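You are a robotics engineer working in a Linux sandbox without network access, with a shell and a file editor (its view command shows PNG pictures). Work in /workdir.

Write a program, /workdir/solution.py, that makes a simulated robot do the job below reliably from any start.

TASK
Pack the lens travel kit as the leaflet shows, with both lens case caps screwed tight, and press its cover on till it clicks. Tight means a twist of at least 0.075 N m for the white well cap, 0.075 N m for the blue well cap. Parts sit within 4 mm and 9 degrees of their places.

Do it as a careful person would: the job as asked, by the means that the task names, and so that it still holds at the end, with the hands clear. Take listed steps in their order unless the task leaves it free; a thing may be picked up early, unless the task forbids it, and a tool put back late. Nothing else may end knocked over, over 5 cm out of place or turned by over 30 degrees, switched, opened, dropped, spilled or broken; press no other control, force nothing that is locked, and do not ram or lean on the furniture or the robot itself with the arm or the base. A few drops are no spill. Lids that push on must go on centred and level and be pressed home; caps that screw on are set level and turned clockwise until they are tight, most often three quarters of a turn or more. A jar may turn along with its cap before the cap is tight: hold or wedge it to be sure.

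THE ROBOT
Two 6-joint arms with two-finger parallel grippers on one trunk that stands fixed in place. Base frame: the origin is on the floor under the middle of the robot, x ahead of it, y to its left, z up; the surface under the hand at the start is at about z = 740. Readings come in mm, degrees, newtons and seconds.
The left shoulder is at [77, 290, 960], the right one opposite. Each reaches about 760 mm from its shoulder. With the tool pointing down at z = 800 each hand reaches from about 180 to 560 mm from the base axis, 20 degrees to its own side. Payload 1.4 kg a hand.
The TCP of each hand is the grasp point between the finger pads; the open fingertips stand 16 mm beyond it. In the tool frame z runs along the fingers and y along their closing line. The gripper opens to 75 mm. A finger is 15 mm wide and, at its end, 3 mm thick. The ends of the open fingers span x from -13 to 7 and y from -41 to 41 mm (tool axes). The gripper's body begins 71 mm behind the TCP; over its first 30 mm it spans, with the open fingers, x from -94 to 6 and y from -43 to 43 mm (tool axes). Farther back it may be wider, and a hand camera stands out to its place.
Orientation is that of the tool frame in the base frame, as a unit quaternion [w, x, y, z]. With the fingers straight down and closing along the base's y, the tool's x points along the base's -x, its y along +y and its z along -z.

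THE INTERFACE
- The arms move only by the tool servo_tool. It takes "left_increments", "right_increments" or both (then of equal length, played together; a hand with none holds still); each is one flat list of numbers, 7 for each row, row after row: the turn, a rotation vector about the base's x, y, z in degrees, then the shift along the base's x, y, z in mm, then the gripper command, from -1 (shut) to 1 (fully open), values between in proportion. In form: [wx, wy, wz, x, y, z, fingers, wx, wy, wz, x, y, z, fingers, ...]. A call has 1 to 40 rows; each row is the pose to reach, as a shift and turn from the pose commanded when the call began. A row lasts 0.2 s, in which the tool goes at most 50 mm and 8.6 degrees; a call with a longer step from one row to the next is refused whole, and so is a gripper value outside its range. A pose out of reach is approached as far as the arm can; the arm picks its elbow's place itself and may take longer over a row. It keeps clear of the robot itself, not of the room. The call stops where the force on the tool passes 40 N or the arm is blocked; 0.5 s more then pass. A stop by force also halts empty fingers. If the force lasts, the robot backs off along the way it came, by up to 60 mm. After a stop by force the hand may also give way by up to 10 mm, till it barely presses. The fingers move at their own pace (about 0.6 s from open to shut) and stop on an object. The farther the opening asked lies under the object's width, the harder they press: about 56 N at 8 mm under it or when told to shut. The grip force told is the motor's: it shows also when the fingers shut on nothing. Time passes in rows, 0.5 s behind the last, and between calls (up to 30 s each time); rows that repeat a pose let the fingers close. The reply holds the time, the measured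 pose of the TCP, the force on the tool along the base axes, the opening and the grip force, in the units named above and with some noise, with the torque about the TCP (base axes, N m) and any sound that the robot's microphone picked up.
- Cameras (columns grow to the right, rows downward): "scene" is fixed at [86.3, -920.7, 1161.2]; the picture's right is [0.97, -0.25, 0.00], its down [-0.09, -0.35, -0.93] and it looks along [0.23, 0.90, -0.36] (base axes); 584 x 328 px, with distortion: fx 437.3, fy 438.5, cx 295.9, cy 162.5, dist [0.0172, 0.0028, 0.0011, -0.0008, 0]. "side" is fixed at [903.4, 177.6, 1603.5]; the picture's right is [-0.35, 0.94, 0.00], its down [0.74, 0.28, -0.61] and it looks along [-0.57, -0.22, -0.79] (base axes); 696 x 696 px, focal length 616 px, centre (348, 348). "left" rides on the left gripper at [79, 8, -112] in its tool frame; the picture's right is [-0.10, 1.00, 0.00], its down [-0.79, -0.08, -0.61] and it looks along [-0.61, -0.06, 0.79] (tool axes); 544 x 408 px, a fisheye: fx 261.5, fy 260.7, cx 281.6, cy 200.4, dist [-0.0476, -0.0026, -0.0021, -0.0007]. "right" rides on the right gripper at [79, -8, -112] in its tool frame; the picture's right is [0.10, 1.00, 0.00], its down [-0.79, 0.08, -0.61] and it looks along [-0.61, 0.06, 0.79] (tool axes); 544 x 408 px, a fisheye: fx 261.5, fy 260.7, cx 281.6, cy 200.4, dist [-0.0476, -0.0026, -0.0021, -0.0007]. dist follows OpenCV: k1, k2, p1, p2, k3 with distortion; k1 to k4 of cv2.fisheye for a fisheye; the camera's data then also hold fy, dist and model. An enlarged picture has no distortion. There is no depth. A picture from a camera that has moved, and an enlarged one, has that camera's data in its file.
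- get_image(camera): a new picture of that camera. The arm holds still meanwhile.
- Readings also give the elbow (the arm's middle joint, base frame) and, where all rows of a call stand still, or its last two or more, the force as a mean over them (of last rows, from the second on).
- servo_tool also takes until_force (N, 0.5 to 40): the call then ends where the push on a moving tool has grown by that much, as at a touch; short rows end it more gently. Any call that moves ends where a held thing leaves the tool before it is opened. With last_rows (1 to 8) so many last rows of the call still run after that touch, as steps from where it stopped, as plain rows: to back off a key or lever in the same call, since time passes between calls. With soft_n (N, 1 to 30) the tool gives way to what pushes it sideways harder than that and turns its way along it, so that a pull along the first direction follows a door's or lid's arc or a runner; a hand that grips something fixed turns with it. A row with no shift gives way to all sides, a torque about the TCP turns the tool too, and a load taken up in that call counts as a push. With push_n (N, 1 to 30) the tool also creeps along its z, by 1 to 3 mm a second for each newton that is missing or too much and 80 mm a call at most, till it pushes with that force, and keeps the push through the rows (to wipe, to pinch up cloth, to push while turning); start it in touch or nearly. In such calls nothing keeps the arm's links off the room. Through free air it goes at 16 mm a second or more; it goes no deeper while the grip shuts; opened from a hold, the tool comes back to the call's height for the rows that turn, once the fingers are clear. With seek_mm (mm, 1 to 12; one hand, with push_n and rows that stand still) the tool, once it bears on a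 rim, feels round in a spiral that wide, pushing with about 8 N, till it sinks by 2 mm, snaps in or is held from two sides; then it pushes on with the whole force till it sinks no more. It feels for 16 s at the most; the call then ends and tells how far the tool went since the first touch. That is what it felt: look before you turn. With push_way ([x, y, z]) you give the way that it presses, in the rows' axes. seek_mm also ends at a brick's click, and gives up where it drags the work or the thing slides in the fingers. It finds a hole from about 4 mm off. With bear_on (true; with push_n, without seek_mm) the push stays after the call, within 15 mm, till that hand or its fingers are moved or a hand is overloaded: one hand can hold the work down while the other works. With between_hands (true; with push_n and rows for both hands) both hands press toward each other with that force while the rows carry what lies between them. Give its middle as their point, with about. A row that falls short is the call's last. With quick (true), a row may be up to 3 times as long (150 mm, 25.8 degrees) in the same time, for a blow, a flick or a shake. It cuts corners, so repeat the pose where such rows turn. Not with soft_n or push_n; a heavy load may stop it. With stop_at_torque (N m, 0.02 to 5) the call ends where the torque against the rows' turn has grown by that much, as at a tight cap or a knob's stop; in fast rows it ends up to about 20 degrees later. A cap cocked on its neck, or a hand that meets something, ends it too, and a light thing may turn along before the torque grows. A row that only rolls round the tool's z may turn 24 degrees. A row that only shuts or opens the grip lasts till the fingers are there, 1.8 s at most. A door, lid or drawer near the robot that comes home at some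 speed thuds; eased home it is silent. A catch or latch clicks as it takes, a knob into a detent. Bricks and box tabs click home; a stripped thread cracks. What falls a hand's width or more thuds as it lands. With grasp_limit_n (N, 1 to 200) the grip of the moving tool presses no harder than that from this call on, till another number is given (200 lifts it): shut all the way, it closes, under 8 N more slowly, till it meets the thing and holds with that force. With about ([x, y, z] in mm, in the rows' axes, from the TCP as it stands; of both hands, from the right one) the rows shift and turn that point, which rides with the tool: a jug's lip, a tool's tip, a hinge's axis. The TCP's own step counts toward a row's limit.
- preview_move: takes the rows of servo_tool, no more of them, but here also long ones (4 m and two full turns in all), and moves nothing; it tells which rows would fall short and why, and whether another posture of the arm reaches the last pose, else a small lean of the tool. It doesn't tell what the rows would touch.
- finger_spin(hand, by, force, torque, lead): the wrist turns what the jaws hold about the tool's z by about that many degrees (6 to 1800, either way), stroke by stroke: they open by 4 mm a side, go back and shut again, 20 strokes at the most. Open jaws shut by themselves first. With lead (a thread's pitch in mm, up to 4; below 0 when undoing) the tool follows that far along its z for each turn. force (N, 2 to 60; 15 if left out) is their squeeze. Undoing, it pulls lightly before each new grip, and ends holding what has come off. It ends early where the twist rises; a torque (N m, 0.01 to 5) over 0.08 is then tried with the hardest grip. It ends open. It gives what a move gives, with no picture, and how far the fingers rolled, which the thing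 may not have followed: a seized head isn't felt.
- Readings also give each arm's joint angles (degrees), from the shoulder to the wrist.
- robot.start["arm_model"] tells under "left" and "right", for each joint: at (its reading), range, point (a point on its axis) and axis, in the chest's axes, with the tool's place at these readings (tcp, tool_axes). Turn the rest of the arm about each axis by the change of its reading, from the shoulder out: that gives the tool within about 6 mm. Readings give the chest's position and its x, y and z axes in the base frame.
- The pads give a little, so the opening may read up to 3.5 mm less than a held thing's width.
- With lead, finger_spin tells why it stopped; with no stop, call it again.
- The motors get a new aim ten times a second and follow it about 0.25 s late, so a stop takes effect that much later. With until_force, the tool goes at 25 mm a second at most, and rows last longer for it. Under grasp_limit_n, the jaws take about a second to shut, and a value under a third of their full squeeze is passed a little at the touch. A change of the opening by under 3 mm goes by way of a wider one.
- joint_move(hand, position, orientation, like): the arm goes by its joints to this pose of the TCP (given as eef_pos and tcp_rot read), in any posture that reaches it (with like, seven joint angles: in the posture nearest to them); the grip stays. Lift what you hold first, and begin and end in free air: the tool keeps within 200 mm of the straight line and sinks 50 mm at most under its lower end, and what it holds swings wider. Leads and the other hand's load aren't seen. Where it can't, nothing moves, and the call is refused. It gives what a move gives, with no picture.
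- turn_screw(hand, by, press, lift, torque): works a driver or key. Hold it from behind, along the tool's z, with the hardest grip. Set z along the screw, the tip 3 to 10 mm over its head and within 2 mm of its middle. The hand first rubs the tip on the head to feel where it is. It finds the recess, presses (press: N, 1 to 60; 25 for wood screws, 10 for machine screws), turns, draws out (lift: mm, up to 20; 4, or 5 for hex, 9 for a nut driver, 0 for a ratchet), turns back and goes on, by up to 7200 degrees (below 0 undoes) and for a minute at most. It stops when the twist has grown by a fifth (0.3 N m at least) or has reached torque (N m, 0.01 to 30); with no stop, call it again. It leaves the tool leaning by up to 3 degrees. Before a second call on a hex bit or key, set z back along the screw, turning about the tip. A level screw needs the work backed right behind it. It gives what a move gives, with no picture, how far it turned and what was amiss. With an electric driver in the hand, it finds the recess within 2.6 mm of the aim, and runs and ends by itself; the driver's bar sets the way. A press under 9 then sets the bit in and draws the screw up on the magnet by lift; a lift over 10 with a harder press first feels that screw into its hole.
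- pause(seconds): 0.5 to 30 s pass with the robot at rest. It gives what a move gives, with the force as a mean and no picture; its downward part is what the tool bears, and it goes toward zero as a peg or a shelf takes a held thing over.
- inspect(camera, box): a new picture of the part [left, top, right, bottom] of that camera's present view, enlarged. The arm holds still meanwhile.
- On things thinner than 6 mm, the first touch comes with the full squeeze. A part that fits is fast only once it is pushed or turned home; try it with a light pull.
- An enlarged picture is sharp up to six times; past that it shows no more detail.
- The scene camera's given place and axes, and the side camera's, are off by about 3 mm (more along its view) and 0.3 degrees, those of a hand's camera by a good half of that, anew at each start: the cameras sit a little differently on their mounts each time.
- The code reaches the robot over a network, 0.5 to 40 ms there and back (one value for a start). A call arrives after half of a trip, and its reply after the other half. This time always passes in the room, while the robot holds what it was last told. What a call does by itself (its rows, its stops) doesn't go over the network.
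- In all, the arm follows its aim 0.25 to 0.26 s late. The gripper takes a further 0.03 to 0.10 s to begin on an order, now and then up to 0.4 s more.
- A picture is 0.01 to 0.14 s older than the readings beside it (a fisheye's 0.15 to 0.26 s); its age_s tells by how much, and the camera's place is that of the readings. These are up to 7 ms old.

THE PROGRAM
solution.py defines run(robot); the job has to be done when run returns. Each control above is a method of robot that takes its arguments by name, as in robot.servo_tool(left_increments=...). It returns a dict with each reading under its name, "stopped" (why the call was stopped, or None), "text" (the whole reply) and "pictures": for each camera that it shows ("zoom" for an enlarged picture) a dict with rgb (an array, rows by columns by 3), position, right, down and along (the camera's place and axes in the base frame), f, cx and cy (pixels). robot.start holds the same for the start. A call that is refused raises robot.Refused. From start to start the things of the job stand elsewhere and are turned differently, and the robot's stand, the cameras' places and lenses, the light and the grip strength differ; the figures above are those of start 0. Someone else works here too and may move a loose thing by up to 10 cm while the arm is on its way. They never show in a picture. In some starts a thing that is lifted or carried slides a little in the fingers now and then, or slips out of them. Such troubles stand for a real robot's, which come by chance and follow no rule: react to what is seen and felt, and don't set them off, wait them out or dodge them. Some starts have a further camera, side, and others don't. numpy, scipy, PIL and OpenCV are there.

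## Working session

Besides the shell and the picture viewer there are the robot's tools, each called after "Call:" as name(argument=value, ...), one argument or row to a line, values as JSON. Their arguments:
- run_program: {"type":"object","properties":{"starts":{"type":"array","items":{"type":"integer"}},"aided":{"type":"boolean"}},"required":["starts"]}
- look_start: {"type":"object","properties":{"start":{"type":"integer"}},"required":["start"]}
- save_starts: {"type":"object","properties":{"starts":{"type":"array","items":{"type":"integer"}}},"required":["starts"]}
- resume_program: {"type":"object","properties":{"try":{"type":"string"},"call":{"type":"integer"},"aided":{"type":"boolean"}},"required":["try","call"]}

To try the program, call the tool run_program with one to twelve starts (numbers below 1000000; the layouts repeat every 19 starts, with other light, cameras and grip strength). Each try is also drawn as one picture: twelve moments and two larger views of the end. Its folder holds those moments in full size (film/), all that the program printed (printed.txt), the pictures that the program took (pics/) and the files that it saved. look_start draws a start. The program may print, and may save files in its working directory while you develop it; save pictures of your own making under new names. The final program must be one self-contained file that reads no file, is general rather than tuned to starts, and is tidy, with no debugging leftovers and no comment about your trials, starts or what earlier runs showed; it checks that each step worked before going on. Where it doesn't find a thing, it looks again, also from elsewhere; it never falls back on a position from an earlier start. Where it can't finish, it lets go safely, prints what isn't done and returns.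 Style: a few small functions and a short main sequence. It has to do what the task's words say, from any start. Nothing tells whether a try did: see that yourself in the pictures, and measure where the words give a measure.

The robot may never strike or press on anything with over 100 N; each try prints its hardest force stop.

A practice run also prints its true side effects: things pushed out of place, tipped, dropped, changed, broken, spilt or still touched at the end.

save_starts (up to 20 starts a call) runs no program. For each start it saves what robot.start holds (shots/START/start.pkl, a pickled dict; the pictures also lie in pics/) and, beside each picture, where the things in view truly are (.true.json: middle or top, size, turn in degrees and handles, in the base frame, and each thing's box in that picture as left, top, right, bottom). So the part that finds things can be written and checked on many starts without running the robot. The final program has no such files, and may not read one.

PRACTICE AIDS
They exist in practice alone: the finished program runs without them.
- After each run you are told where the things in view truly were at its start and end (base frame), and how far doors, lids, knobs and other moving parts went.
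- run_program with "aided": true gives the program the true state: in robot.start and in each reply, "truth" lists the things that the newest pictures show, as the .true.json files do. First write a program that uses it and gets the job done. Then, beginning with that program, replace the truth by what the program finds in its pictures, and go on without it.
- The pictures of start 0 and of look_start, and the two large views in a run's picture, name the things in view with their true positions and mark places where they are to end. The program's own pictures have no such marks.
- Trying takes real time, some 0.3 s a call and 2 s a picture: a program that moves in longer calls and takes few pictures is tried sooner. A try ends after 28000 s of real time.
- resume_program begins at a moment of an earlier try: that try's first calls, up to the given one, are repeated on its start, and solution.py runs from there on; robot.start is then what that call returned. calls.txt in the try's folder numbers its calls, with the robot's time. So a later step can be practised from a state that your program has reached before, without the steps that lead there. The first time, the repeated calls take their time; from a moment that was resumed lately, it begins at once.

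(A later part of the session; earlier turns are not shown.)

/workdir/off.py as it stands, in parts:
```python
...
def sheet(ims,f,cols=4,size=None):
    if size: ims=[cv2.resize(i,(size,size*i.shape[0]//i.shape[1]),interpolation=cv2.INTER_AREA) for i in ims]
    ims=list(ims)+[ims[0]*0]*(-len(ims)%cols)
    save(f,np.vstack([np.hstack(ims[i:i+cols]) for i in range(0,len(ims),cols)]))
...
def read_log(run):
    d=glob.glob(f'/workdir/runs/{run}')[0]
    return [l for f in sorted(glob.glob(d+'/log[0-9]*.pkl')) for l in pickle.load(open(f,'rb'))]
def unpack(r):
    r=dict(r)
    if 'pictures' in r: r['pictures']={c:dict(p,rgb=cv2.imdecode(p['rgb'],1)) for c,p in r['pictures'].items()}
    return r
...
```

```bash
cd /workdir && cat src/p4_hand.py src/p5_bench.py
```

```text
# ---------------------------------------------------------------- moving

CRUISE = 905


class Hand:
    """One arm with its gripper and camera. Its poses are true ones, as far as the arm's errors are known."""

    def __init__(self, robot, side):
        self.robot, self.side, self.sign = robot, side, 1 if side == 'left' else -1
        self.base, self.body = np.array([60.0, 300 * self.sign, 960]), gripper_solids(self.sign)
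        self.errors, self.drift, self.white = ERROR_MEAN, np.eye(4), np.full(3, 170.0)
        self.q, self.play, self.heard = np.zeros(6), 0, ''
        self.note(robot.start)
        self.command, self.doubt, self.opening = self.reading, 1, 75
        self.lens = robot.start['pictures'][side]
        self.mount, self.mount_error = inv(self.reading) @ camera_pose(self.lens), np.eye(4)

    def note(self, reply):
        w, x, y, z = reply[self.side + '_tcp_rot']
        self.reading = pose(Rotation.from_quat([x, y, z, w]).as_matrix(), reply[self.side + '_eef_pos'])
        q = joints(self.base, self.reading)
        self.play = np.clip(self.play + (q[0] - self.q[0]) / 0.15, -1, 1)
        self.q, self.gap, self.reply, self.still = q, reply[self.side + '_finger_gap'], reply, False
        self.heard += reply.get('heard') or ''

    def pose_at(self, q, play):
        return self.drift @ true_pose(self.base, q, play, self.errors)

    @property
    def pose(self):
        return self.pose_at(self.q, self.play)

    @property
    def camera(self):
        return self.mount_error @ self.mount

    def reading_for(self, T):
        reading = T
        for _ in range(3):
            q = joints(self.base, reading)
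            reading = T @ inv(self.pose_at(q, self.play)) @ forward(self.base, q)
        return reading

    def pushing(self, T, force):
        """The command under which the soft joints make the tool, held up at pose T, push with this force."""
        reading = self.reading_for(T)
        q = joints(self.base, reading)
        levers = np.array([(forward(self.base, q + d) - forward(self.base, q))[:3, 3] for d in np.eye(6)])
        torques = np.degrees(levers @ force) / 1000
        return forward(self.base, np.clip(q + np.degrees(torques / STIFFNESS), JOINT_LOW, JOINT_HIGH))

    def posture(self, T):
        """By how many degrees the joints stay within their limits at pose T, and the elbow's angle there."""
        q = joints(self.base, T)
        if -8 < leeway(q) < 40:
            q = joints(self.base, self.reading_for(T))
        return min(leeway(q), INWARD_SWING + self.sign * q[0]), q[2]

    def eased(self, T, elbow=0):
        """T, with the tool leaning outwards as far as the arm needs to reach it with its elbow so bent."""
        swing = math.radians(joints(self.base, T)[0])
        leaning = (changed(T, [a * math.sin(swing), -a * math.cos(swing), 0, 0, 0, 0]) for a in range(60))
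        return next((U for U in leaning if np.greater(self.posture(U), (0, elbow)).all()), T)

    def send(self, commands, **options):
        """Plays these commanded poses; tells why the arm stopped, if it did."""
        for i in range(0, len(commands), 40):
            rows = [[*change(self.command, T), self.opening / 37.5 - 1] for T in commands[i:i + 40]]
            self.note(self.robot.servo_tool(**{self.side + '_increments': np.ravel(rows).tolist()}, **options))
            if self.reply['stopped'] or 'out of reach' in self.reply['text']:
                self.command, self.doubt = self.reading, 1
                return self.reply['stopped'] or 'out of reach'
            self.command = commands[i:i + 40][-1]
        return None

    def between(self, A, B, t):
        """A pose on the straight way from A to B, as far as the arm's reach and its wrist allow."""
        qa, qb = joints(self.base, A), joints(self.base, B)
        T = pose(forward(self.base, qa + t * (qb - qa))[:3, :3], (A + t * (B - A))[:3, 3])
        drawn_in = (shift(*d * unit(self.base[:2] - T[:2, 3])) @ T for d in range(100))
        return next((U for U in drawn_in if joints(self.base, U)[2] > min(qa[2], qb[2], 40) - 2), T)

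    def path(self, commands, step):
        """Rows through these commanded poses. The shoulder and elbow slow down early, or they overshoot and stick."""
        rows, ts = [], np.linspace(0, 1, 25)
        for A, B in zip([self.command] + commands, commands):
            line = [self.between(A, B, t) for t in ts]
            moves = np.array([change(*pair) for pair in zip(line, line[1:])])
            swings = abs(np.diff([joints(self.base, T)[1:3] / [1, 2] for T in line], axis=0)).max(1)
            ahead = np.cumsum(swings[::-1])[::-1] - swings / 2
            paces = [norm(moves[:, :3]) / 7.8, norm(moves[:, 3:]) / step, swings / np.minimum(0.4 + 0.45 * ahead, 5)]
            run = np.r_[0, np.cumsum(np.max(paces, axis=0) + 1e-6)]
            rows += [self.between(A, B, t) for t in np.interp(np.linspace(0, run[-1], int(run[-1]) + 2), run, ts)[1:]]
        return rows

    def play_out(self, *commands, step):
        why = self.send(self.path(list(commands), step))
        if why:
            raise Trouble(f'the {self.side} arm was stopped: {why}')

    def move(self, *poses, step=35, elbow=0):
        self.play_out(*(self.reading_for(self.eased(self.eased(T, elbow))) for T in poses), step=step)

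    def rest(self):
        """Waits in free air till the arm is still. Where it rests tells the robot's own command, which stops shift."""
        for _ in range(0 if self.still else 5):
            before = self.reading
            self.note(self.robot.pause(seconds=0.5))
            if norm((self.reading - before)[:3, 3]) < 1.2:
                print('     rest', self.side, change(self.command, self.reading), 'e %.0f' % self.q[2])  #D
                self.command = changed(self.command, self.doubt * change(self.command, self.reading))
                self.still, self.doubt = True, 0.5
                return

    def fly(self, T, height=CRUISE):
        """Goes up and across, to above T."""
        self.drift = np.eye(4)
        for _ in range(2):
            self.move(*(shift(z=max(0, height - end[2, 3])) @ end for end in (self.pose, T)), step=40, elbow=38)
            self.rest()
            if norm((self.pose - T)[:2, 3]) < 9:
                return

    def settle(self, T):
        """Comes down to T, again and again till the joints' friction is made up for."""
        aim = shift(z=-1.5) @ T
        for tries in range(5):
            self.move(shift(z=18) @ aim, aim, aim, step=10)
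            miss = (T - self.pose)[:3, 3]
            print('     settle', miss, 'e %.0f' % self.q[2])  #D
            if norm(miss) < 1.9 + 0.3 * tries:
                return
            aim = shift(*np.clip(0.8 * miss, -5, 5)) @ aim
        if norm(miss) > 5:
            raise Trouble(f'something is in the way of the {self.side} hand')

    def grip(self, opening):
        self.opening = min(opening, 75)
        self.send([self.command] * 2)

    def look(self, points=None):
        """A picture of the room about these points, or a wide one."""
        self.rest()
        box = [110, 40, 454, 70]
        if points is not None:
            c = apply(inv(self.pose @ self.camera), points).reshape(-1, 3)
            flat = np.clip(c[:, :2] / np.maximum(c[:, 2:], 1), -1.6, 1.6)
            middle = np.clip((flat.min(0) + flat.max(0)) / 2, -0.9, 0.9)
            half = np.clip(abs(flat - middle).max(), 0.18, 1.1)
            (left, top), (right, bottom) = fisheye(self.lens, middle + [[-half, 0], [half, 0]])
            row, left = int(np.clip((top + bottom) / 2, 10, 398)), int(np.clip(left, 0, 500))
            box = [left, row - 10, int(np.clip(right, left + 40, 544)), row + 10]
        picture = self.robot.inspect(camera=self.side, box=box)['pictures']['zoom']
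        self.reading = camera_pose(picture) @ inv(self.mount)
        self.q = joints(self.base, self.reading)
        return View(self, picture)

    def sight_fingers(self, views):
        """Learns how the camera sits on the gripper, from pictures that show the open fingers."""
        for view in views:
            view.pose = self.mount
            view.free[:] = 0
            view.free[:int(view.project([6, 0, -22])[1])] = 1
        fingers = [(solid, 'dark') for solid in finger_solids(75)]
        self.mount_error = inv(fit(views, fingers, np.eye(4), [0.01, 0.01, 0.01, 1.5, 1.5, 2]).pose)


def camera_pose(picture):
    axes = np.array([picture['right'], picture['down'], picture['along']]).T
    return pose(Rotation.from_matrix(axes).as_matrix(), picture['position'])


def fisheye(lens, flat):
    """The pixels that a fisheye lens gives to points on the plane at unit depth."""
    angle = np.arctan(norm(flat))[:, None]
    bent = angle * (1 + angle ** [2, 4, 6, 8] @ np.array(lens['dist']))[:, None]
    return unit(flat) * bent * [lens['f'], lens['fy']] + [lens['cx'], lens['cy']]


class Kit:
    """The kit's base. Each sight of it tells where it is and refines the arms' errors, by a Kalman filter."""

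    def __init__(self, hands, T):
        self.hands = hands
        self.state = np.r_[ERROR_MEAN, ERROR_MEAN, T[:2, 3], heading(T)]
        self.covariance = np.diag(np.r_[ERROR_SPREAD, ERROR_SPREAD, 50, 50, 20] ** 2)

    @staticmethod
    def pose_of(state):
        return shift(state[-3], state[-2], PLATE) @ turn(z=state[-1])

    @property
    def pose(self):
        return self.pose_of(self.state)

    def sight(self, view, guess):
        """Tells whether this picture shows the kit near the guess; if so, its camera's pose is set right by it."""
        seen = fit([view], KIT_BASE, guess, [3, 3, 3, 20, 20, 20], reach=3)
        if seen.support < 0.7:
            guess = match_kit(view, guess, 40, range(-9, 10, 3), (0.94, 1, 1.06)).pose
            seen = max(seen, fit([view], KIT_BASE, guess, [5, 5, 5, 30, 30, 30]), key=lambda f: f.count)
        print('     kit', view.hand.side, '%.2f' % seen.support, seen.count, change(self.pose, seen.pose))  #D
        if seen.support < 0.6 or seen.count < 90:
            return False
        self.update(view, seen)
        view.pose = self.pose @ inv(seen.pose) @ view.pose
        return True

    def whiteness(self, view):
        """The colour of the white top in a picture that has sighted the kit."""
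        spots = apply(self.pose, [[x, y, 0] for x in (-98, -54, -5, 70, 98) for y in (-26, -6, 28, 68)])
        return np.percentile(sample(view.raw, view.project(spots)), 70, axis=0)

    def update(self, view, seen):
        hand, in_tool = view.hand, inv(view.tool) @ seen.pose
        first = 23 * self.hands.index(hand)

        def miss(state):
            return change(self.pose_of(state), true_pose(hand.base, view.q, view.play, state[first:first + 23]) @ in_tool)

        now = miss(self.state)
        H = np.zeros((6, len(self.state)))
        for i in [*range(first, first + 23), -3, -2, -1]:
            H[:, i] = (now - miss(self.state + 0.01 * np.eye(len(self.state))[i])) / 0.01
        noise = seen.covariance + np.diag(np.repeat([0.08, 0.4], 3) ** 2 + (0.02 * now) ** 2)
        if now @ np.linalg.solve(H @ self.covariance @ H.T + noise, now) > 25:
            self.covariance[-3:, -3:] += np.diag(now[[3, 4, 2]] ** 2 + 1) * 10
        gain = self.covariance @ H.T @ np.linalg.inv(H @ self.covariance @ H.T + noise)
        self.state, self.covariance = self.state + gain @ now, self.covariance - gain @ H @ self.covariance
        for hand, errors in zip(self.hands, self.state[:46].reshape(2, 23)):
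            hand.errors = errors




# ---------------------------------------------------------------- the bench

# Places to look from: x, y, z, and the tool's roll, outward lean and turn.
STATIONS = {'right': [(450, -50, 950, 10, 28, 20), (450, -250, 950, 0, 25, -10), (560, -380, 950, 0, 38, 10),
                      (450, -480, 950, -10, 25, 40), (270, -480, 950, 0, 0, -20), (270, -280, 950, 0, 5, 25),
                      (290, -70, 950, 0, 0, -20)],
            'left': [(420, 80, 950, -10, 25, -20), (520, 260, 950, 0, 30, 10), (440, 400, 950, 10, 20, -35),
                     (300, 400, 950, 0, 0, -20), (290, 140, 950, 0, 0, 25)]}
FIRST_STATIONS = [(420, -20, 950, 10, 25, 20), (350, 0, 960, 0, 15, 0), (450, 0, 970, 0, 35, 0)]
KIT_STATIONS = [(-90, 60, 900, 0, 0, -40), (-20, 20, 900, -12, 30, -80), (-30, 0, 885, 12, 20, 30),
                (-40, 20, 885, 0, 10, 85)]
SIDESTEPS = [(0, 0, 0, 0, 0, 0), (-30, -50, -30, 0, 0, 30), (50, 30, -20, 0, 5, -30)]


def station(hand, x, y, z, roll, outward, spin):
    return shift(x, y, z) @ turn(z=bearing([x, y, z] - hand.base)) @ turn(roll, -outward) @ turn(z=spin) @ DOWN


class Bench:
    """The two hands, and what they have seen on the table."""

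    def __init__(self, robot):
        self.hands = [Hand(robot, 'right'), Hand(robot, 'left')]
        self.parts, self.spares = leaflet_parts(), spare_parts()
        self.kit, self.tray, self.working, self.rounds = None, None, self.hands[1], 0

    def parking(self, hand):
        """Where an idle hand waits: aside, with its camera overlooking the kit."""
        x, y = self.kit.pose[:2, 3] if self.kit else (430, 30)
        place = np.array([300, y + 330 * hand.sign, 970])
        spin = np.clip(bearing([x, y, 0] - place) - bearing(place - hand.base), -75, 75)
        return station(hand, *place, 0, 0, spin) @ turn(y=-52)

    def use(self, hand):
        """Makes room for a hand."""
        idle, self.working = self.working, hand
        if idle is not hand:
            idle.fly(self.parking(idle))

    def visit(self, hand, stations):
        self.use(hand)
        for place in stations:
            hand.fly(station(hand, *place), 885)
            yield hand.look()

    def find_kit(self):
        for view in self.visit(self.hands[0], FIRST_STATIONS):
            score, T = match_kit(view, shift(430, 30, PLATE), 200, range(0, 360, 5))
            if score > 0.4:
                self.kit = Kit(self.hands, T)
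                return
        raise Trouble("the kit's base is not in sight")

    def kit_stations(self, hand):
        x, y = self.kit.pose[:2, 3]
        return [(x + dx, y + dy * hand.sign, *rest) for dx, dy, *rest in KIT_STATIONS]

    def calibrate(self, hand):
        """Learns the errors of an arm and its camera by looking at the kit from several sides."""
        corners = apply(self.kit.pose, KIT_CORNERS)
        wide, close = zip(*((view, hand.look(corners)) for view in self.visit(hand, self.kit_stations(hand))))
        hand.sight_fingers(wide)
        for view in close:
            view.refresh()
            if self.kit.sight(view, self.kit.pose):
                hand.white = self.kit.whiteness(view)

    def look_round(self):
        """Looks over the table, each time from other places. Each loose part gets the surest place that is vacant."""
        sidestep, finds = SIDESTEPS[self.rounds % len(SIDESTEPS)], {}
        self.rounds += 1
        hands = self.working, self.other_hand(self.working)
        views = [view for hand in hands for view in self.visit(hand, np.add(STATIONS[hand.side], sidestep))]
        earlier = {part: part.pose for part in self.parts + self.spares if not part.packed}
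        for part in earlier:
            part.pose, part.showing = None, sunk(part.solids, 12 * part.racked)
        for part in sorted(earlier, key=lambda part: -part.size.max()):
            if part.name not in finds:
                finds[part.name] = search(views, part)
                print('  find', part.name, *['%.2f %s' % (s, T[:3, 3].round()) for s, T in finds[part.name][:6] if s > 0.2])  #D
            places = [T for score, T in finds[part.name] if score > 0.4]
            places += [T for other, T in earlier.items() if other.name == part.name and T is not None]
            part.pose = next((T for T in places if self.vacant(part, T)), None)
        self.find_tray(views)

    def find_tray(self, views):
        """Fits the rim of the tray under the tool rack; the mirror and the tube in that rack tell about where it is."""
        mirror, tube = (part for part in self.parts if part.solids is MIRROR or part.solids is TUBE)
        if all(part.pose is not None and not part.packed for part in (mirror, tube)):
            along = bearing((mirror.pose - tube.pose)[:, 3]) - 90
            self.tray = shift(*tube.pose[:2, 3], TABLE) @ turn(z=along) @ shift(-40, 13)
        if self.tray is not None:
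            near = views_of(views, self.tray[:3, 3], 6)
            seen = fit(near, TRAY_RIM, self.tray, [0.01, 0.01, 3, 10, 10, 0.01], 10)
            print('  find tray %.2f' % seen.support, change(self.tray, seen.pose))  #D
            self.tray = seen.pose if seen.support > 0.4 else self.tray

    def find(self, part):
        for _ in SIDESTEPS:
            if part.pose is None:
                self.look_round()
        if part.pose is None:
            raise Trouble(f'the {part.name} is not in sight')

    def survey(self):
        """Finds the kit, the arms' errors and the parts."""
        self.find_kit()
        for hand in self.hands:
            self.calibrate(hand)
        for part in self.parts:
            self.find(part)

    def others(self, part):
        return [other for other in self.parts + self.spares if other is not part and other.pose is not None]

    def vacant(self, part, T):
        taken = [(other.pose, other.size + 30 * (part.racked and other.racked)) for other in self.others(part)]
        taken.append((self.kit.pose, KIT_SIZE))
        return all(np.any(abs(apply(inv(U) @ T, part.core)[:2]) > size[:2] / 2 + 4) for U, size in taken)

    def other_hand(self, hand):
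        return self.hands[hand is self.hands[0]]

    def look_at(self, hand, part, T, screens=()):
        """A close picture of a part at about pose T."""
        corners = apply(T, np.vstack([corners for corners, _ in part.solids]))
        view = hand.look(corners[:, None] + block((20, 20, -10), (20, 20, 10)))
        nearer = [other for other in self.others(part)
                  if norm((other.pose - view.pose)[:2, 3]) < norm((T - view.pose)[:2, 3]) and other.solids is not CASE]
        view.hide([hull for other in nearer for hull in other.hulls(other.pose)] + list(screens))
        return view

    def sight_kit(self, hand, screens=(), guess=None):
        """Looks at the kit and sets the hand's pose right by it; tells whether it was in sight."""
        guess = self.kit.pose if guess is None else guess
        packed = [part for part in self.parts if part.packed]
        view = hand.look(apply(guess, KIT_CORNERS))
        view.hide([hull for part in packed for hull in part.hulls(guess @ part.seat)] + list(screens))
        if not self.kit.sight(view, guess):
            return False
        hand.drift = view.pose @ inv(hand.pose @ hand.camera) @ hand.drift
        for part in packed:
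            part.pose = self.kit.pose @ part.seat
        return True

    def follow_kit(self, hand, screens=()):
        """Makes sure of the kit's place. If it is gone from there, each hand looks for it round about."""
        if self.sight_kit(hand, screens):
            return
        for watcher in (hand, self.other_hand(hand)):
            guess = match_kit(watcher.look(), self.kit.pose, 130, range(-60, 65, 5)).pose
            if self.sight_kit(watcher, screens, guess) or self.sight_kit(watcher, screens):
                return
        raise Trouble("the kit's base is not in sight")

    def obstacles(self, part):
        """The other parts, the tray and its rack, the leaflet that leans behind it, the kit and the table."""
        x, y = self.tray[:2, 3]
        walls = [(4, 238, 10, -157.5, 0), (4, 238, 10, 157.5, 0), (318, 4, 10, 0, -117.5), (318, 4, 10, 0, 117.5),
                 (40, 220, 18, 40, 0), (318, 238, 2, 0, 0)]
        hulls = [hull for other in self.others(part) for hull in other.hulls(other.pose)]
        hulls += [apply(self.tray, block((w, d, h), x=dx, y=dy)) for w, d, h, dx, dy in walls]
        hulls.append(np.array([[x + dx, y + dy, TABLE + h] for dy in (88, 560) for dx, h in ((165, 0), (340, 280))]))
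        return hulls + [apply(self.kit.pose, block((*KIT_SIZE[:2], -3))), block((4000, 4000, TABLE - 2))]
```

```bash
cd /workdir && cat src/p6_plan.py src/p7_skills.py src/p8_main.py; cat dev.py
```

```text
# ---------------------------------------------------------------- choosing a grip

# tool is the tool's pose on the part once the jaws have closed, reach that before.
Grip = collections.namedtuple('Grip', 'hand tool reach width')
Plan = collections.namedtuple('Plan', 'cost grip stopover')
TILTS = (*range(-30, 70, 5), *range(68, 79, 2))


def tool_on_part(hold, azimuth, tilt):
    """The tool's pose on a part: its pads on an upright line, the lowest fingertip corner at the hold's height."""
    height = hold.tips + hold.bite * math.cos(math.radians(tilt)) + 6.5 * abs(math.sin(math.radians(tilt)))
    return shift(hold.x, 0, height) @ turn(z=azimuth) @ turn(y=-tilt) @ DOWN @ shift(0.5, 0, hold.bite - 16)


def turned(costs, angle):
    """The costs of the grips if the part stands turned by this angle."""
    return np.roll(costs, -angle // ROUND.step, axis=-1)


class Planner:
    """Weighs the grips on one part by how well the arms reach them and how clear they stay of other things."""

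    def __init__(self, bench, part):
        self.bench, self.part = bench, part
        around = np.r_[np.arange(0, 360, 7.5) + heading(bench.kit.pose), np.arange(0, 360, 90) + heading(bench.tray)]
        self.ways = np.array([[math.cos(a) * math.cos(b), math.sin(a) * math.cos(b), math.sin(b)]
                              for a in np.radians(around) for b in np.radians([0, 10, 20, 32, 45, 60, 75, 90])])
        self.extents = np.array([(hull @ self.ways.T).max(0) for hull in bench.obstacles(part)])
        self.idle = {hand: bench.parking(bench.other_hand(hand)) for hand in bench.hands}

    def clearances(self, hulls):
        """How far these solids stay from each obstacle, if they come from above."""
        nearest = (np.array(hulls) @ self.ways.T).min(1)
        return (nearest[:, None] - self.extents).max(2).min(0)

    def cost(self, hand, T, width, slack=5, lift=25, bend=36):
        """Grows near the joints' limits, other things and the idle hand; a stretched arm is hard to steer."""
        room, elbow = hand.posture(T)
        above, elbow = np.minimum(hand.posture(shift(z=lift) @ T), (room, elbow)) if room > 0 else (0, 0)
        if above <= 0:
            return np.inf
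        clear = self.clearances(apply(T, finger_solids(width, slack) + hand.body))
        apart = norm((T - self.idle[hand])[:2, 3])
        return 10 * np.exp(np.r_[-room / 1.5, -1 - room / 6, (bend - elbow) / 6, -clear / 2.5, (130 - apart) / 15]).sum()

    def costs(self, T, taking, turns=(0,)):
        """The cost of each grip, by hand, hold, tilt and azimuth, to take or leave the part at pose T in any of these turns."""
        table = np.full((2, len(self.part.holds), len(TILTS), len(ROUND)), np.inf)
        for index in np.ndindex(table.shape):
            hold = self.part.holds[index[1]]
            if any((ROUND[index[3]] - angle) % 360 in hold.bearings for angle in turns):
                hand, tool, reach, width = self.grip(index)
                cost = self.cost(hand, T @ reach, width, 11, bend=28) if taking else self.cost(hand, T @ tool, width)
                table[index] = cost + (TILTS[index[2]] / 35) ** 2 + hold.risk
        return table

    def grip(self, index):
        """A part taken by an almost level tool is put down leaning a little, so that the camera stays off the tray."""
        hold, tilt = self.part.holds[index[1]], TILTS[index[2]]
        tool, reach = (tool_on_part(hold, ROUND[index[3]], angle) for angle in (min(tilt, 68), tilt))
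        return Grip(self.bench.hands[index[0]], tool, turn(z=hold.skew) @ reach @ turn(z=hold.roll), hold.width)

    def cheapest(self, costs):
        return self.grip(np.unravel_index(costs.argmin(), costs.shape))

    def picks(self):
        return self.costs(self.part.pose, True)

    def places(self):
        """The costs at the seat, where the camera of a steeply tilted tool sees little of the kit."""
        costs = self.costs(self.bench.kit.pose @ self.part.seat, False) + (np.array(TILTS)[:, None] / 48) ** 8
        costs[:, [hold.risk >= RISKY for hold in self.part.holds]] = np.inf
        return np.min([turned(costs, angle) for angle in self.part.turns], axis=0)

    def stopovers(self):
        """Free places on the tray where the part can be set down and gripped anew."""
        room = lathe((norm(self.part.size[:2]) / 2, 4))
        spots = [self.bench.tray @ shift(x, y, TRAY - TABLE) for x in (-105, -35, 110) for y in (-65, 0, 65)]
        return [T for T in spots if not self.part.racked and self.clearances([apply(T, room)]).min() > 4]

    def plan(self):
        """The best grip that takes the part to its seat, or first to a stopover if that is much easier."""
        picks, places = self.picks(), self.places()
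        plans = [Plan((picks + places).min(), self.cheapest(picks + places), None)]
        for spot in self.stopovers() if plans[0].cost > picks.min() + places.min() + 10 else []:
            costs = self.costs(spot, False, ROUND)
            for angle in ROUND:
                there, on = picks + turned(costs, angle), turned(costs, angle) + places
                plans.append(Plan(there.min() + on.min() + 10, self.cheapest(there), spot @ turn(z=angle)))
        return min(plans, key=lambda plan: plan.cost)

    def best_seat(self, grip, held):
        """The seat, in the turn that the hand best brings the held part to."""
        return min((self.part.seat @ turn(z=angle) for angle in self.part.turns),
                   key=lambda seat: self.cost(grip.hand, self.bench.kit.pose @ seat @ inv(held), grip.width))

    def opening(self, width, T):
        """The jaws' opening, at tool pose T, that leaves the most room to both the part and its neighbours."""
        def crowding(slack):
            clear = self.clearances(apply(T, finger_solids(width, slack)))
            return np.exp(-np.r_[clear, slack / 2] / 2.5).sum()
        return width + min(range(6, 20, 2), key=crowding)


def share_out(bench, alike):
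    """Of parts that are alike, gives each seat the one that is best brought there."""
    planners = [Planner(bench, part) for part in alike]
    picks, places = [(planner.picks(), planner.part.pose) for planner in planners], [p.places() for p in planners]
    best = min(itertools.permutations(picks),
               key=lambda order: sum(min((pick + place).min(), 1e3) for (pick, _), place in zip(order, places)))
    for part, (_, T) in zip(alike, best):
        part.pose = T


# ---------------------------------------------------------------- handling a part

TIGHT = 0.18  # N m; well over what the caps need, as the torque is only reckoned from the motors
CAP_PRESS = 10  # N; keeps the lens case wedged in its pocket


class Errand:
    """The way of one part, from where it stands to its seat. held is its pose in the tool's frame."""

    def __init__(self, bench, part):
        self.bench, self.part, self.planner = bench, part, Planner(bench, part)
        self.hand = self.held = None

    @property
    def seat(self):
        return self.bench.kit.pose @ self.part.seat

    def close_on(self, width):
        self.hand.grip(0)
        print('     gap', self.hand.gap, self.hand.reply[self.hand.side + '_grasp_force'])  #D
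        if not 0.8 * self.part.holds[0].width - 2 < self.hand.gap < width + 1.5:
            self.hand.grip(self.hand.gap + 8)
            raise Trouble('the fingers missed it')

    def approach(self, grip):
        """Comes down over the part, and makes sure of its place on the way."""
        bench, part, hand, views = self.bench, self.part, grip.hand, []
        self.hand = hand
        bench.use(hand)
        hand.opening = self.planner.opening(grip.width, part.pose @ grip.reach)
        T, part.pose = part.pose, None
        for go in (hand.fly, hand.move):
            go(shift(z=42) @ T @ grip.reach)
            views.append(bench.look_at(hand, part, T))
            old = T  #D
            T = stand(views, part, T, 8).pose
            print('     pre %.2f %.2f' % (stand(views[-1:], part, T, 3).score, paint_share(views[-1], part, T)), change(old, T), 'z %.1f' % T[2, 3])  #D
            if stand(views[-1:], part, T, 3).score < 0.35 or paint_share(views[-1], part, T) < 0.15:
                raise Trouble('it is not where it was')
        part.pose = T

    def pick(self, grip):
        part, hand = self.part, self.hand
        T, part.pose = part.pose, None
        hand.settle(T @ grip.reach)
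        self.close_on(grip.width)
        x, _, z = (inv(hand.pose) @ T @ grip.reach)[:3, 3]
        self.held, part.showing = shift(x, 0, z) @ inv(grip.tool), part.solids
        hand.move(shift(z=25) @ hand.pose, step=8)

    def measure(self, guess, spread, both=True):
        """Fits the part against the kit. The guess is a function, since the kit and the hand are set right first."""
        bench, hand, other = self.bench, self.hand, self.bench.other_hand(self.hand)
        solids = [apply(guess(), corners) for corners, _ in self.part.showing]
        gripper = list(apply(hand.pose, finger_solids(hand.gap) + hand.body))
        bench.follow_kit(hand, solids)
        views = [bench.look_at(hand, self.part, guess())]
        if both and bench.sight_kit(other, solids + gripper):
            views.append(bench.look_at(other, self.part, guess(), gripper))
        seen = max((fit(views, self.part.showing, guess(), spread, reach) for reach in (3, 9)), key=lambda f: f.count)
        print('     seen %.2f' % seen.support, [len(trace(v, self.part.showing, seen.pose, 1)) for v in views], change(guess(), seen.pose))  #D
        return seen

    def sight_held(self, both=True):
        """Looks how the part sits in the fingers. It can slide and swivel along the pads, but not across them."""
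        across = self.held[1, :3] ** 2
        swivel = 3 if self.part.solids is CASE else 0.1
        spread = np.r_[0.3 + 3 * across[:2], swivel, (2.5 if both else 1) / (1 + 3 * across ** 4)]
        seen = self.measure(lambda: self.hand.pose @ self.held, spread, both)
        if self.hand.gap < 2 or seen.support < 0.3:
            raise Trouble('it is no longer held as it should be')
        self.held = inv(self.hand.pose) @ seen.pose

    def over_seat(self, height):
        """The part's pose so high over its seat; it leans a little if the arm would else be stretched."""
        tool = self.hand.eased(shift(z=height) @ self.seat @ inv(self.held), 36)
        return pose((tool @ self.held)[:3, :3], self.seat[:3, 3] + [0, 0, height])

    def sunk_below(self, T):
        """How far the part is below this pose, if it is not beside it."""
        off = (T - self.hand.pose @ self.held)[:3, 3]
        return off[2] if norm(off[:2]) < 13 else -np.inf

    def peck(self, aim):
        """Lowers the part onto its seat's mouth.

        A snug part comes down leaning and a little short, so that its lowest edge drops in. It is then pushed on
        against the far wall and set upright. The last push is straight down, so that a bevel can lead it in.
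        """
        def tool(way, depth, leaning, short):
            tilt = np.degrees(np.cross([0, 0, 1], 1.4 * leaning * way / self.part.size))
            return aim @ shift(*-short * way) @ shift(z=-depth) @ turn(*tilt) @ inv(self.held)

        ways = [np.r_[self.part.snug * signs, 0] for signs in itertools.product((-1, 1), repeat=2)]
        way = min(ways, key=lambda way: self.planner.cost(self.hand, tool(way, 0, 1, 0), self.hand.gap, 0, 8))
        stages = [(-8, 1, 2.3, 0, 0), (6, 1, 2.3, 0, 0.4), (6, 1, 0, 3, 1), (6, 1, 0, 3, 1),
                  (6, 0, 0, 1.5, 2.5), (7, 0, 0, 0, 4)]
        self.hand.play_out(*(self.hand.pushing(tool(way, *stage), aim[:3, :3] @ (on * unit(way) - [0, 0, down]))
                             for *stage, on, down in stages), step=3.5)
        print('     peck', way[:2], (inv(self.seat) @ aim)[:2, 3], change(np.eye(4), inv(self.seat) @ self.hand.pose @ self.held))  #D

    def insert(self):
        """Carries the part over its seat, measures it there and feels for the mouth in a widening spiral."""
        hand = self.hand
        depth = -self.part.seat[2, 3] if self.part.seat[2, 3] < 0 else 9
        for _ in range(3):
            before = self.seat
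            hand.fly(self.seat @ inv(self.held), 945 if self.part.solids is HANDLE else CRUISE)
            self.sight_held(both=False)
            if norm((self.seat - before)[:3, 3]) < 10:
                break
        hand.move(self.over_seat(depth + 60) @ inv(self.held))
        for tries in range(14):
            hand.move(*(self.over_seat(depth + z) @ inv(self.held) for z in (25, 8)), step=12)
            hand.rest()
            if tries % 2 == 0:
                self.sight_held()
            mouth = self.over_seat(depth)
            self.peck(shift(*apply(turn(z=137 * tries), [0.7 * math.sqrt(max(tries - 1, 0)), 0, 0])) @ mouth)
            if self.sunk_below(mouth) > np.clip(depth / 2, 4, 7):
                hand.play_out(hand.pushing(self.over_seat(-1) @ inv(self.held), [0, 0, -3]), step=4)
                print('     home', change(np.eye(4), inv(self.seat) @ hand.pose @ self.held))  #D
                if self.sunk_below(self.seat) > -4.5:
                    return
            hand.move(shift(z=5 + (mouth - hand.pose @ self.held)[2, 3]) @ hand.pose, step=6)
        raise Trouble('it would not go in')

    def let_go(self):
        hand = self.hand
        hand.send(hand.path([shift(z=-3) @ hand.reading], 10))
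        hand.grip(self.planner.opening(hand.gap + 1, hand.pose))
        hand.move(shift(z=40) @ hand.pose, step=10)

    def regrip(self):
        """Grips the cap anew, where a hand has the longest stroke ahead of it."""
        bench, planner = self.bench, self.planner
        self.let_go()
        bench.follow_kit(self.hand, self.part.hulls(self.seat))
        costs = planner.costs(self.seat, False)[:, :1]
        strokes = np.cumprod([turned(costs, -angle) < 15 for angle in range(0, 195, 15)], axis=0).sum(0)
        costs[bench.hands.index(self.hand)] -= 3
        self.hand, tool, _, width = planner.cheapest(costs - 2 * strokes + (np.array(TILTS)[:, None] / 18) ** 2)
        height = 0 if self.hand is bench.working else CRUISE
        bench.use(self.hand)
        self.hand.opening, self.held = planner.opening(width, self.seat @ tool), inv(tool)
        self.hand.fly(shift(z=30) @ self.seat @ tool, height)
        bench.follow_kit(self.hand, self.part.hulls(self.seat))
        self.hand.settle(self.seat @ tool)
        self.close_on(width)

    def twist(self):
        """Presses the cap down and turns it clockwise; tells how far, and whether it met the set torque."""
        hand, start = self.hand, self.hand.pose
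        arc = (self.seat @ turn(z=-angle) @ inv(self.seat) @ start for angle in np.arange(0, 200, 2.5))
        arc = itertools.takewhile(lambda T: self.planner.cost(hand, shift(z=3) @ T, hand.gap, 0, 0) < 20, arc)
        commands = [hand.pushing(T, [0, 0, -CAP_PRESS]) for T in arc]
        hand.play_out(*commands[:1], step=8)
        why = hand.send(commands, stop_at_torque=TIGHT)
        return (20 - heading(hand.pose @ inv(start))) % 360 - 20, 'torque' in (why or '')

    def screw_tight(self):
        """Turns the cap, stroke by stroke, till a fresh grip meets the set torque at once."""
        total = 0
        for _ in range(10):
            self.regrip()
            angle, tight = self.twist()
            total += angle
            print('     twist', self.hand.side, 'tilt %.0f turn %.0f' % (180 - lean(self.hand.pose), angle), tight, self.hand.gap, (inv(self.seat) @ self.hand.pose @ self.held)[:3, 3])  #D
            if tight and angle < 15:
                if total < 200:
                    raise Trouble('it jammed on its neck')
                return
        raise Trouble('it did not get tight')

    def press_home(self):
        """Presses on the cover, harder each time, till it has clicked."""
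        hand, T = self.hand, self.hand.pose
        for force in (12, 18, 25):
            hand.send(hand.path([hand.pushing(T, [0, 0, -force])] * 2, 6))
            if 'snap' in hand.heard or 'click' in hand.heard:
                return
        raise Trouble('it did not click')

    def check_seated(self):
        """Looks, if need be from several sides, whether the part sits in its place, and notes where it stands."""
        part, hand = self.part, self.hand
        part.showing = sunk(part.solids, -part.seat[2, 3])
        for place in self.bench.kit_stations(hand):
            seen = self.measure(lambda: self.seat, [2, 2, 0.5, 1, 1, 3])
            off = change(self.seat, seen.pose)
            if seen.support > 0.3:
                part.pose, part.packed = seen.pose, norm(off[:3]) < 8 and norm(off[3:]) < 4
            if part.packed:
                return
            hand.fly(station(hand, *place))
        raise Trouble('it does not sit in its place')

    def set_down(self, T):
        self.hand.fly(T @ inv(self.held))
        self.hand.move(*(shift(z=z) @ T @ inv(self.held) for z in (20, -5)), step=8)
        self.let_go()

    def run(self):
        """Takes the part to its seat and makes it fast there, or takes it to a stopover."""
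        part = self.part
        for _ in range(2):  # An awkward grip is chosen anew after the close look.
            cost, grip, stopover = self.planner.plan()
            print('==', part.name, REC.n, grip.hand.side, 'cost %.1f width %d tilt %.0f z %.0f' % (cost, grip.width, 180 - lean(grip.tool), grip.tool[2, 3]), part.pose[:3, 3], 'HOP' * (stopover is not None))  #D
            if cost > 1000:
                part.pose = None
                raise Trouble('no hand gets at it')
            self.approach(grip)
            if cost < 8:
                break
        self.pick(grip)
        if stopover is not None:
            return self.set_down(stopover)
        part.seat, self.hand.heard = self.planner.best_seat(grip, self.held), ''
        self.insert()
        if part.name.endswith('cap'):
            self.screw_tight()
        elif part.solids is HANDLE:
            self.press_home()
        self.let_go()
        self.check_seated()


def back_off(hand):
    """Lowers what the hand may hold till it rests, lets go and rises."""
    if hand.opening == 0 and hand.gap > 2:
        for _ in range(25):
            if hand.send(hand.path([shift(z=-8) @ hand.command], 8)) or (hand.reading - hand.command)[2, 3] > 6:
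                break
    hand.grip(max(hand.opening, hand.gap + 8))
    hand.send(hand.path([hand.reading_for(hand.eased(shift(z=60) @ hand.pose))], 10))


def pack(bench, part):
    for _ in range(5):
        try:
            bench.find(part)
            alike = [other for other in bench.others(None) if other.name == part.name and not other.packed]
            if len(alike) > 1:
                share_out(bench, alike)
            Errand(bench, part).run()
        except Trouble as trouble:
            print(f'The {part.name}: {trouble}.')
            print('TROUBLE', REC.n)  #D
            back_off(bench.working)
        if part.packed:
            return
    raise Trouble(f'the {part.name} could not be packed')


def run(robot):
    bench = Bench(robot)
    try:
        bench.survey()
        for part in bench.parts:
            pack(bench, part)
        bench.use(None)
        print('The kit is packed and its cover has clicked on.')
    except (Trouble, robot.Refused) as trouble:
        back_off(bench.working)
        print(f'Stopped: {trouble}. Not done:', ', '.join(part.name for part in bench.parts if not part.packed))


class Enough(Exception): pass
_pack=pack;_round=Bench.look_round
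def look_round(b):
    if b.rounds>3: raise Enough('too many rounds')
    if b.rounds>b.__dict__.get('before',9): raise Enough('skip')
    _round(b)
Bench.look_round=look_round
def pack(bench,part):
    bench.before=bench.rounds
    try: _pack(bench,part)
    except (Trouble,Enough) as e:
        print('GIVEUP',e)
        if 'many' in str(e): raise Trouble('too many rounds')
```

```bash
cd /workdir; cat pr.sh pics.py rp.py st.py | head -90; for s in 43 44 45 52; do echo "--- $s"; grep -n -E "find (white|lens|blue cap)|== (white|lens)|pre |The white" runs/031_start$s/printed.txt | head -16 | cut -c1-200; done
```

```text
#!/bin/bash
# pr.sh run [pattern-to-drop]
grep . /workdir/runs/$1/printed.txt | grep -v "${2:- kit \|settle\|TEXT\| find }" | tr -s ' ' | sed '/seen/s/\] \[.*//' | cut -c1-130
# pics.py run a,b[,c,d] [side] -> tmp/s.png raw pictures
from off import *
L=read_log(sys.argv[1]);ns=list(map(int,sys.argv[2].split(',')));I=[]
for n,(name,k,r) in enumerate(L):
    if name=='inspect' and any(a<=n<=b for a,b in zip(ns[::2],ns[1::2])) and k['camera'].startswith((sys.argv+[''])[3]):
        im=cv2.resize(unpack(r)['pictures']['zoom']['rgb'],(544,544));cv2.putText(im,'%d %s'%(n,k['camera'][0]),(4,30),0,1.1,(255,255,0),2);I.append(im)
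sheet(I,'tmp/s.png',min(5,len(I)),320)
# rp.py run a b [exp] : replays the run's own solution.py and draws the fits made between calls a and b
from off import *
import io,contextlib
time.sleep=lambda s:None
def replay(run,stop=None,src=None,quiet=True):
    d=glob.glob(f'/workdir/runs/{run}')[0];s=open(src or d+'/solution.py').read().split('import pickle, traceback')[0]
    G={};exec(compile(s,'sol','exec'),G);R=Replay(run,stop);F=[];f0=G['fit'];G['REC']=R
    def fit2(views,solids,guess,spread,reach=5,**k):
        r=f0(views,solids,guess,spread,reach,**k)
        import copy;F.append((R.n,[copy.copy(v) for v in views],solids,guess,spread,reach,r));return r
    s0=G['search'];cf=d+'/search.pkl';C=pickle.load(open(cf,'rb')) if os.path.exists(cf) else {}
    def search2(views,part,*a):
        k=(R.n,part.name)
        if k not in C: G['fit']=f0;C[k]=[tuple(x) for x in s0(views,part,*a)];G['fit']=fit2;pickle.dump(C,open(cf,'wb'))
        return [G['Find'](*x) for x in C[k]]
    G['fit']=fit2;G['search']=search2
    try:
        with contextlib.redirect_stdout(io.StringIO() if quiet else sys.stdout): G['run'](R)
    except (Done,Exception) as e: print('end:',repr(e))
    return G,F
def draw(F,scale=1):
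    ims=[]
    for n,V,solids,guess,spread,reach,r in F:
        for v in V:
            im=show(v,[(solids,r.pose)],scale);cv2.putText(im,'%d %s %.2f'%(n,v.hand.side[0],r.support),(4,24),0,.9,(255,255,0),2);ims.append(im)
    return ims
if __name__=='__main__':
    ns=list(map(int,sys.argv[2].split(',')));G,F=replay(sys.argv[1],max(ns))
    F=[f for f in F if any(a<=f[0]<=b for a,b in zip(ns[::2],ns[1::2])) and (f[2] is G['KIT_PRINT'])==('kit' in sys.argv)]
    sheet(draw(F),'tmp/s.png',5,380)
# state(run,N) -> locals of the run's own solution at call N
from rp import *
import off
def state(run,N):
    LOC={}
    class Stop(Done):
        def __init__(s):
            f=sys._getframe();fr=[]
            while f: fr.append(f);f=f.f_back
            for f in fr[::-1]:
                if f.f_code.co_filename=='sol': LOC.update(f.f_locals)
    off.Done=Stop
    G,F=replay(run,N);return G,F,LOC
--- 43
34:  find lens case 0.76 [ 311. -401.  743.] 0.23 [ 478. -570.  743.] 0.22 [304. 110. 745.]
46:  find white cap 0.85 [ 246. -363.  745.]
47:  find blue cap 0.82 [ 505. -563.  740.] 0.39 [ 306. -379.  748.]
49:== lens case 77 right cost 1.2 width 26 tilt 0 z 25 [ 311.12 -400.89  743.43] 
51:     pre 0.69 0.99 [-0.08 -0.11 -0.04 -0.15 -1.34  1.77] z 745.2
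53:     pre 0.84 0.98 [-0.42  0.02 -0.01 -0.07 -0.27  0.74] z 745.9
71:== white cap 112 right cost 6.8 width 32 tilt 20 z 20 [ 246.2  -362.62  745.1 ] 
73:     pre 0.77 1.00 [-0.01  0.05 -0.   -1.91 -0.45  0.29] z 745.4
75:     pre 0.68 0.10 [ 0.    0.02  0.   -0.15  0.32  0.48] z 745.9
76:The white cap: it is not where it was.
103:  find white cap 0.88 [ 245. -363.  745.]
104:  find blue cap 0.95 [ 502. -562.  742.]
106:== white cap 159 right cost 6.8 width 32 tilt 20 z 20 [ 245.47 -362.79  744.98] 
109:     pre 0.79 1.00 [-0.01  0.04 -0.   -1.22  0.37  0.28] z 745.3
111:     pre 0.68 0.00 [-0.01  0.07 -0.   -0.06 -0.17  0.2 ] z 745.5
112:The white cap: it is not where it was.
--- 44
34:  find lens case 0.80 [438. -69. 739.] 0.26 [ 630. -200.  740.] 0.24 [341. 255. 748.]
46:  find white cap 0.76 [246. -80. 741.]
47:  find blue cap 0.91 [ 652. -215.  744.] 0.36 [419. -80. 746.]
49:== lens case 78 left cost 1.8 width 26 tilt 5 z 26 [437.94 -69.04 739.34] 
52:     pre 0.68 0.98 [ 0.07 -0.02 -0.05  0.19 -0.25 -0.05] z 739.3
54:     pre 0.91 0.99 [ 0.05 -0.    0.07  0.69  0.58 -4.65] z 734.6
74:== white cap 114 right cost 6.9 width 32 tilt 15 z 20 [245.55 -79.52 740.91] 
77:     pre 0.75 1.00 [-0.05  0.03  0.   -1.62 -2.46  0.21] z 741.1
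79:     pre 0.07 0.00 [-0.09  0.06  0.   -0.   -0.1   0.66] z 741.8
80:The white cap: it is not where it was.
107:  find white cap 0.88 [247. -13. 741.]
108:  find blue cap 0.85 [ 646. -216.  745.]
110:== white cap 164 left cost 5.4 width 32 tilt 5 z 19 [247.47 -13.42 741.07] 
112:     pre 0.83 1.00 [ 0.    0.08  0.   -1.06 -0.53  0.15] z 741.2
114:     pre 0.69 0.10 [-0.04  0.03  0.   -0.31 -0.1   1.99] z 743.2
115:The white cap: it is not where it was.
--- 45
34:  find lens case 0.76 [ 382. -160.  743.]
46:  find white cap 0.83 [ 540. -362.  742.]
47:  find blue cap 0.94 [ 420. -245.  747.] 0.44 [ 367. -179.  749.]
49:== lens case 79 right cost 1.4 width 26 tilt 0 z 25 [ 381.65 -159.99  743.35] 
51:     pre 0.70 0.99 [-0.11  0.03 -0.07 -0.81  0.14  1.71] z 745.1
53:     pre 0.73 0.98 [-0.08  0.01  0.02  0.11 -0.02 -0.11] z 745.0
70:== white cap 111 right cost 6.2 width 32 tilt 20 z 20 [ 540.38 -361.95  741.64] 
72:     pre 0.88 1.00 [-0.01  0.1   0.   -0.93 -0.93  0.32] z 742.0
74:     pre 0.75 0.06 [-0.04  0.19  0.    0.11 -0.08 -0.32] z 741.6
75:The white cap: it is not where it was.
102:  find white cap 0.86 [ 540. -363.  741.]
103:  find blue cap 0.92 [ 421. -245.  745.] 0.40 [346.  77. 735.]
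105:== white cap 158 right cost 6.3 width 32 tilt 20 z 20 [ 540.18 -362.53  741.45] 
108:     pre 0.80 1.00 [ 0.02  0.11 -0.   -0.52  0.41  0.39] z 741.8
110:     pre 0.75 1.00 [-0.    0.1  -0.   -0.16 -0.3  -0.14] z 741.7
155:     pre 0.97 0.93 [-0.02  0.02  0.   -0.5  -0.32  0.07] z 745.0
--- 52
34:  find lens case 0.77 [ 293. -152.  745.] 0.25 [304. 167. 749.] 0.23 [ 464. -601.  741.]
46:  find white cap 0.86 [ 441. -338.  744.]
47:  find blue cap 0.94 [181. -93. 742.] 0.93 [181. -93. 742.] 0.38 [ 270. -160.  753.]
49:== lens case 78 right cost 1.9 width 26 tilt 5 z 25 [ 292.82 -152.37  744.94] 
51:     pre 0.71 0.99 [ 0.03 -0.02 -0.25  0.87 -1.21  0.4 ] z 745.3
53:     pre 0.74 1.00 [ 0.1  -0.25  0.03  0.83  0.3  -2.77] z 742.6
73:  find lens case 0.78 [ 292. -153.  745.] 0.27 [237. 470. 742.] 0.26 [187. -83. 748.] 0.25 [304. 168. 751.]
85:  find white cap 0.87 [ 439. -339.  747.]
86:  find blue cap 0.94 [180. -94. 743.] 0.43 [ 269. -163.  750.] 0.21 [299. 302. 748.]
88:== lens case 129 right cost 1.9 width 26 tilt 5 z 25 [ 292.07 -152.92  745.18] 
91:     pre 0.71 0.99 [ 0.03 -0.   -0.17  1.53 -0.2   0.24] z 745.4
93:     pre 0.73 1.00 [ 0.05 -0.16  0.02  0.77  0.07 -2.56] z 742.9
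99:== white cap 142 right cost 0.7 width 32 tilt 5 z 19 [ 439.15 -338.71  746.52] 
101:     pre 0.79 1.00 [ 0.08 -0.04  0.    2.89  0.01 -0.27] z 746.3
103:     pre 0.67 1.00 [ 0.06 -0.03  0.   -0.11 -0.41 -3.11] z 743.1
122:The white cap: the fingers missed it.
```

```bash
cd /workdir && python3 - <<'E'
from off import *
I=[]
for run,a,b in (('031_start43',112,121),('031_start44',114,123),('031_start44',164,172),('031_start45',111,120),('031_start45',158,166)):
    L=read_log(run)
    for n,(name,k,r) in enumerate(L):
        if name=='inspect' and a<=n<=b:
            im=cv2.resize(unpack(r)['pictures']['zoom']['rgb'],(544,544));cv2.putText(im,'%s %d %s'%(run[-2:],n,k['camera'][0]),(4,30),0,1.1,(255,255,0),2);I.append(im)
sheet(I,'tmp/s.png',4,380)
E
```

```text
(no output)
```

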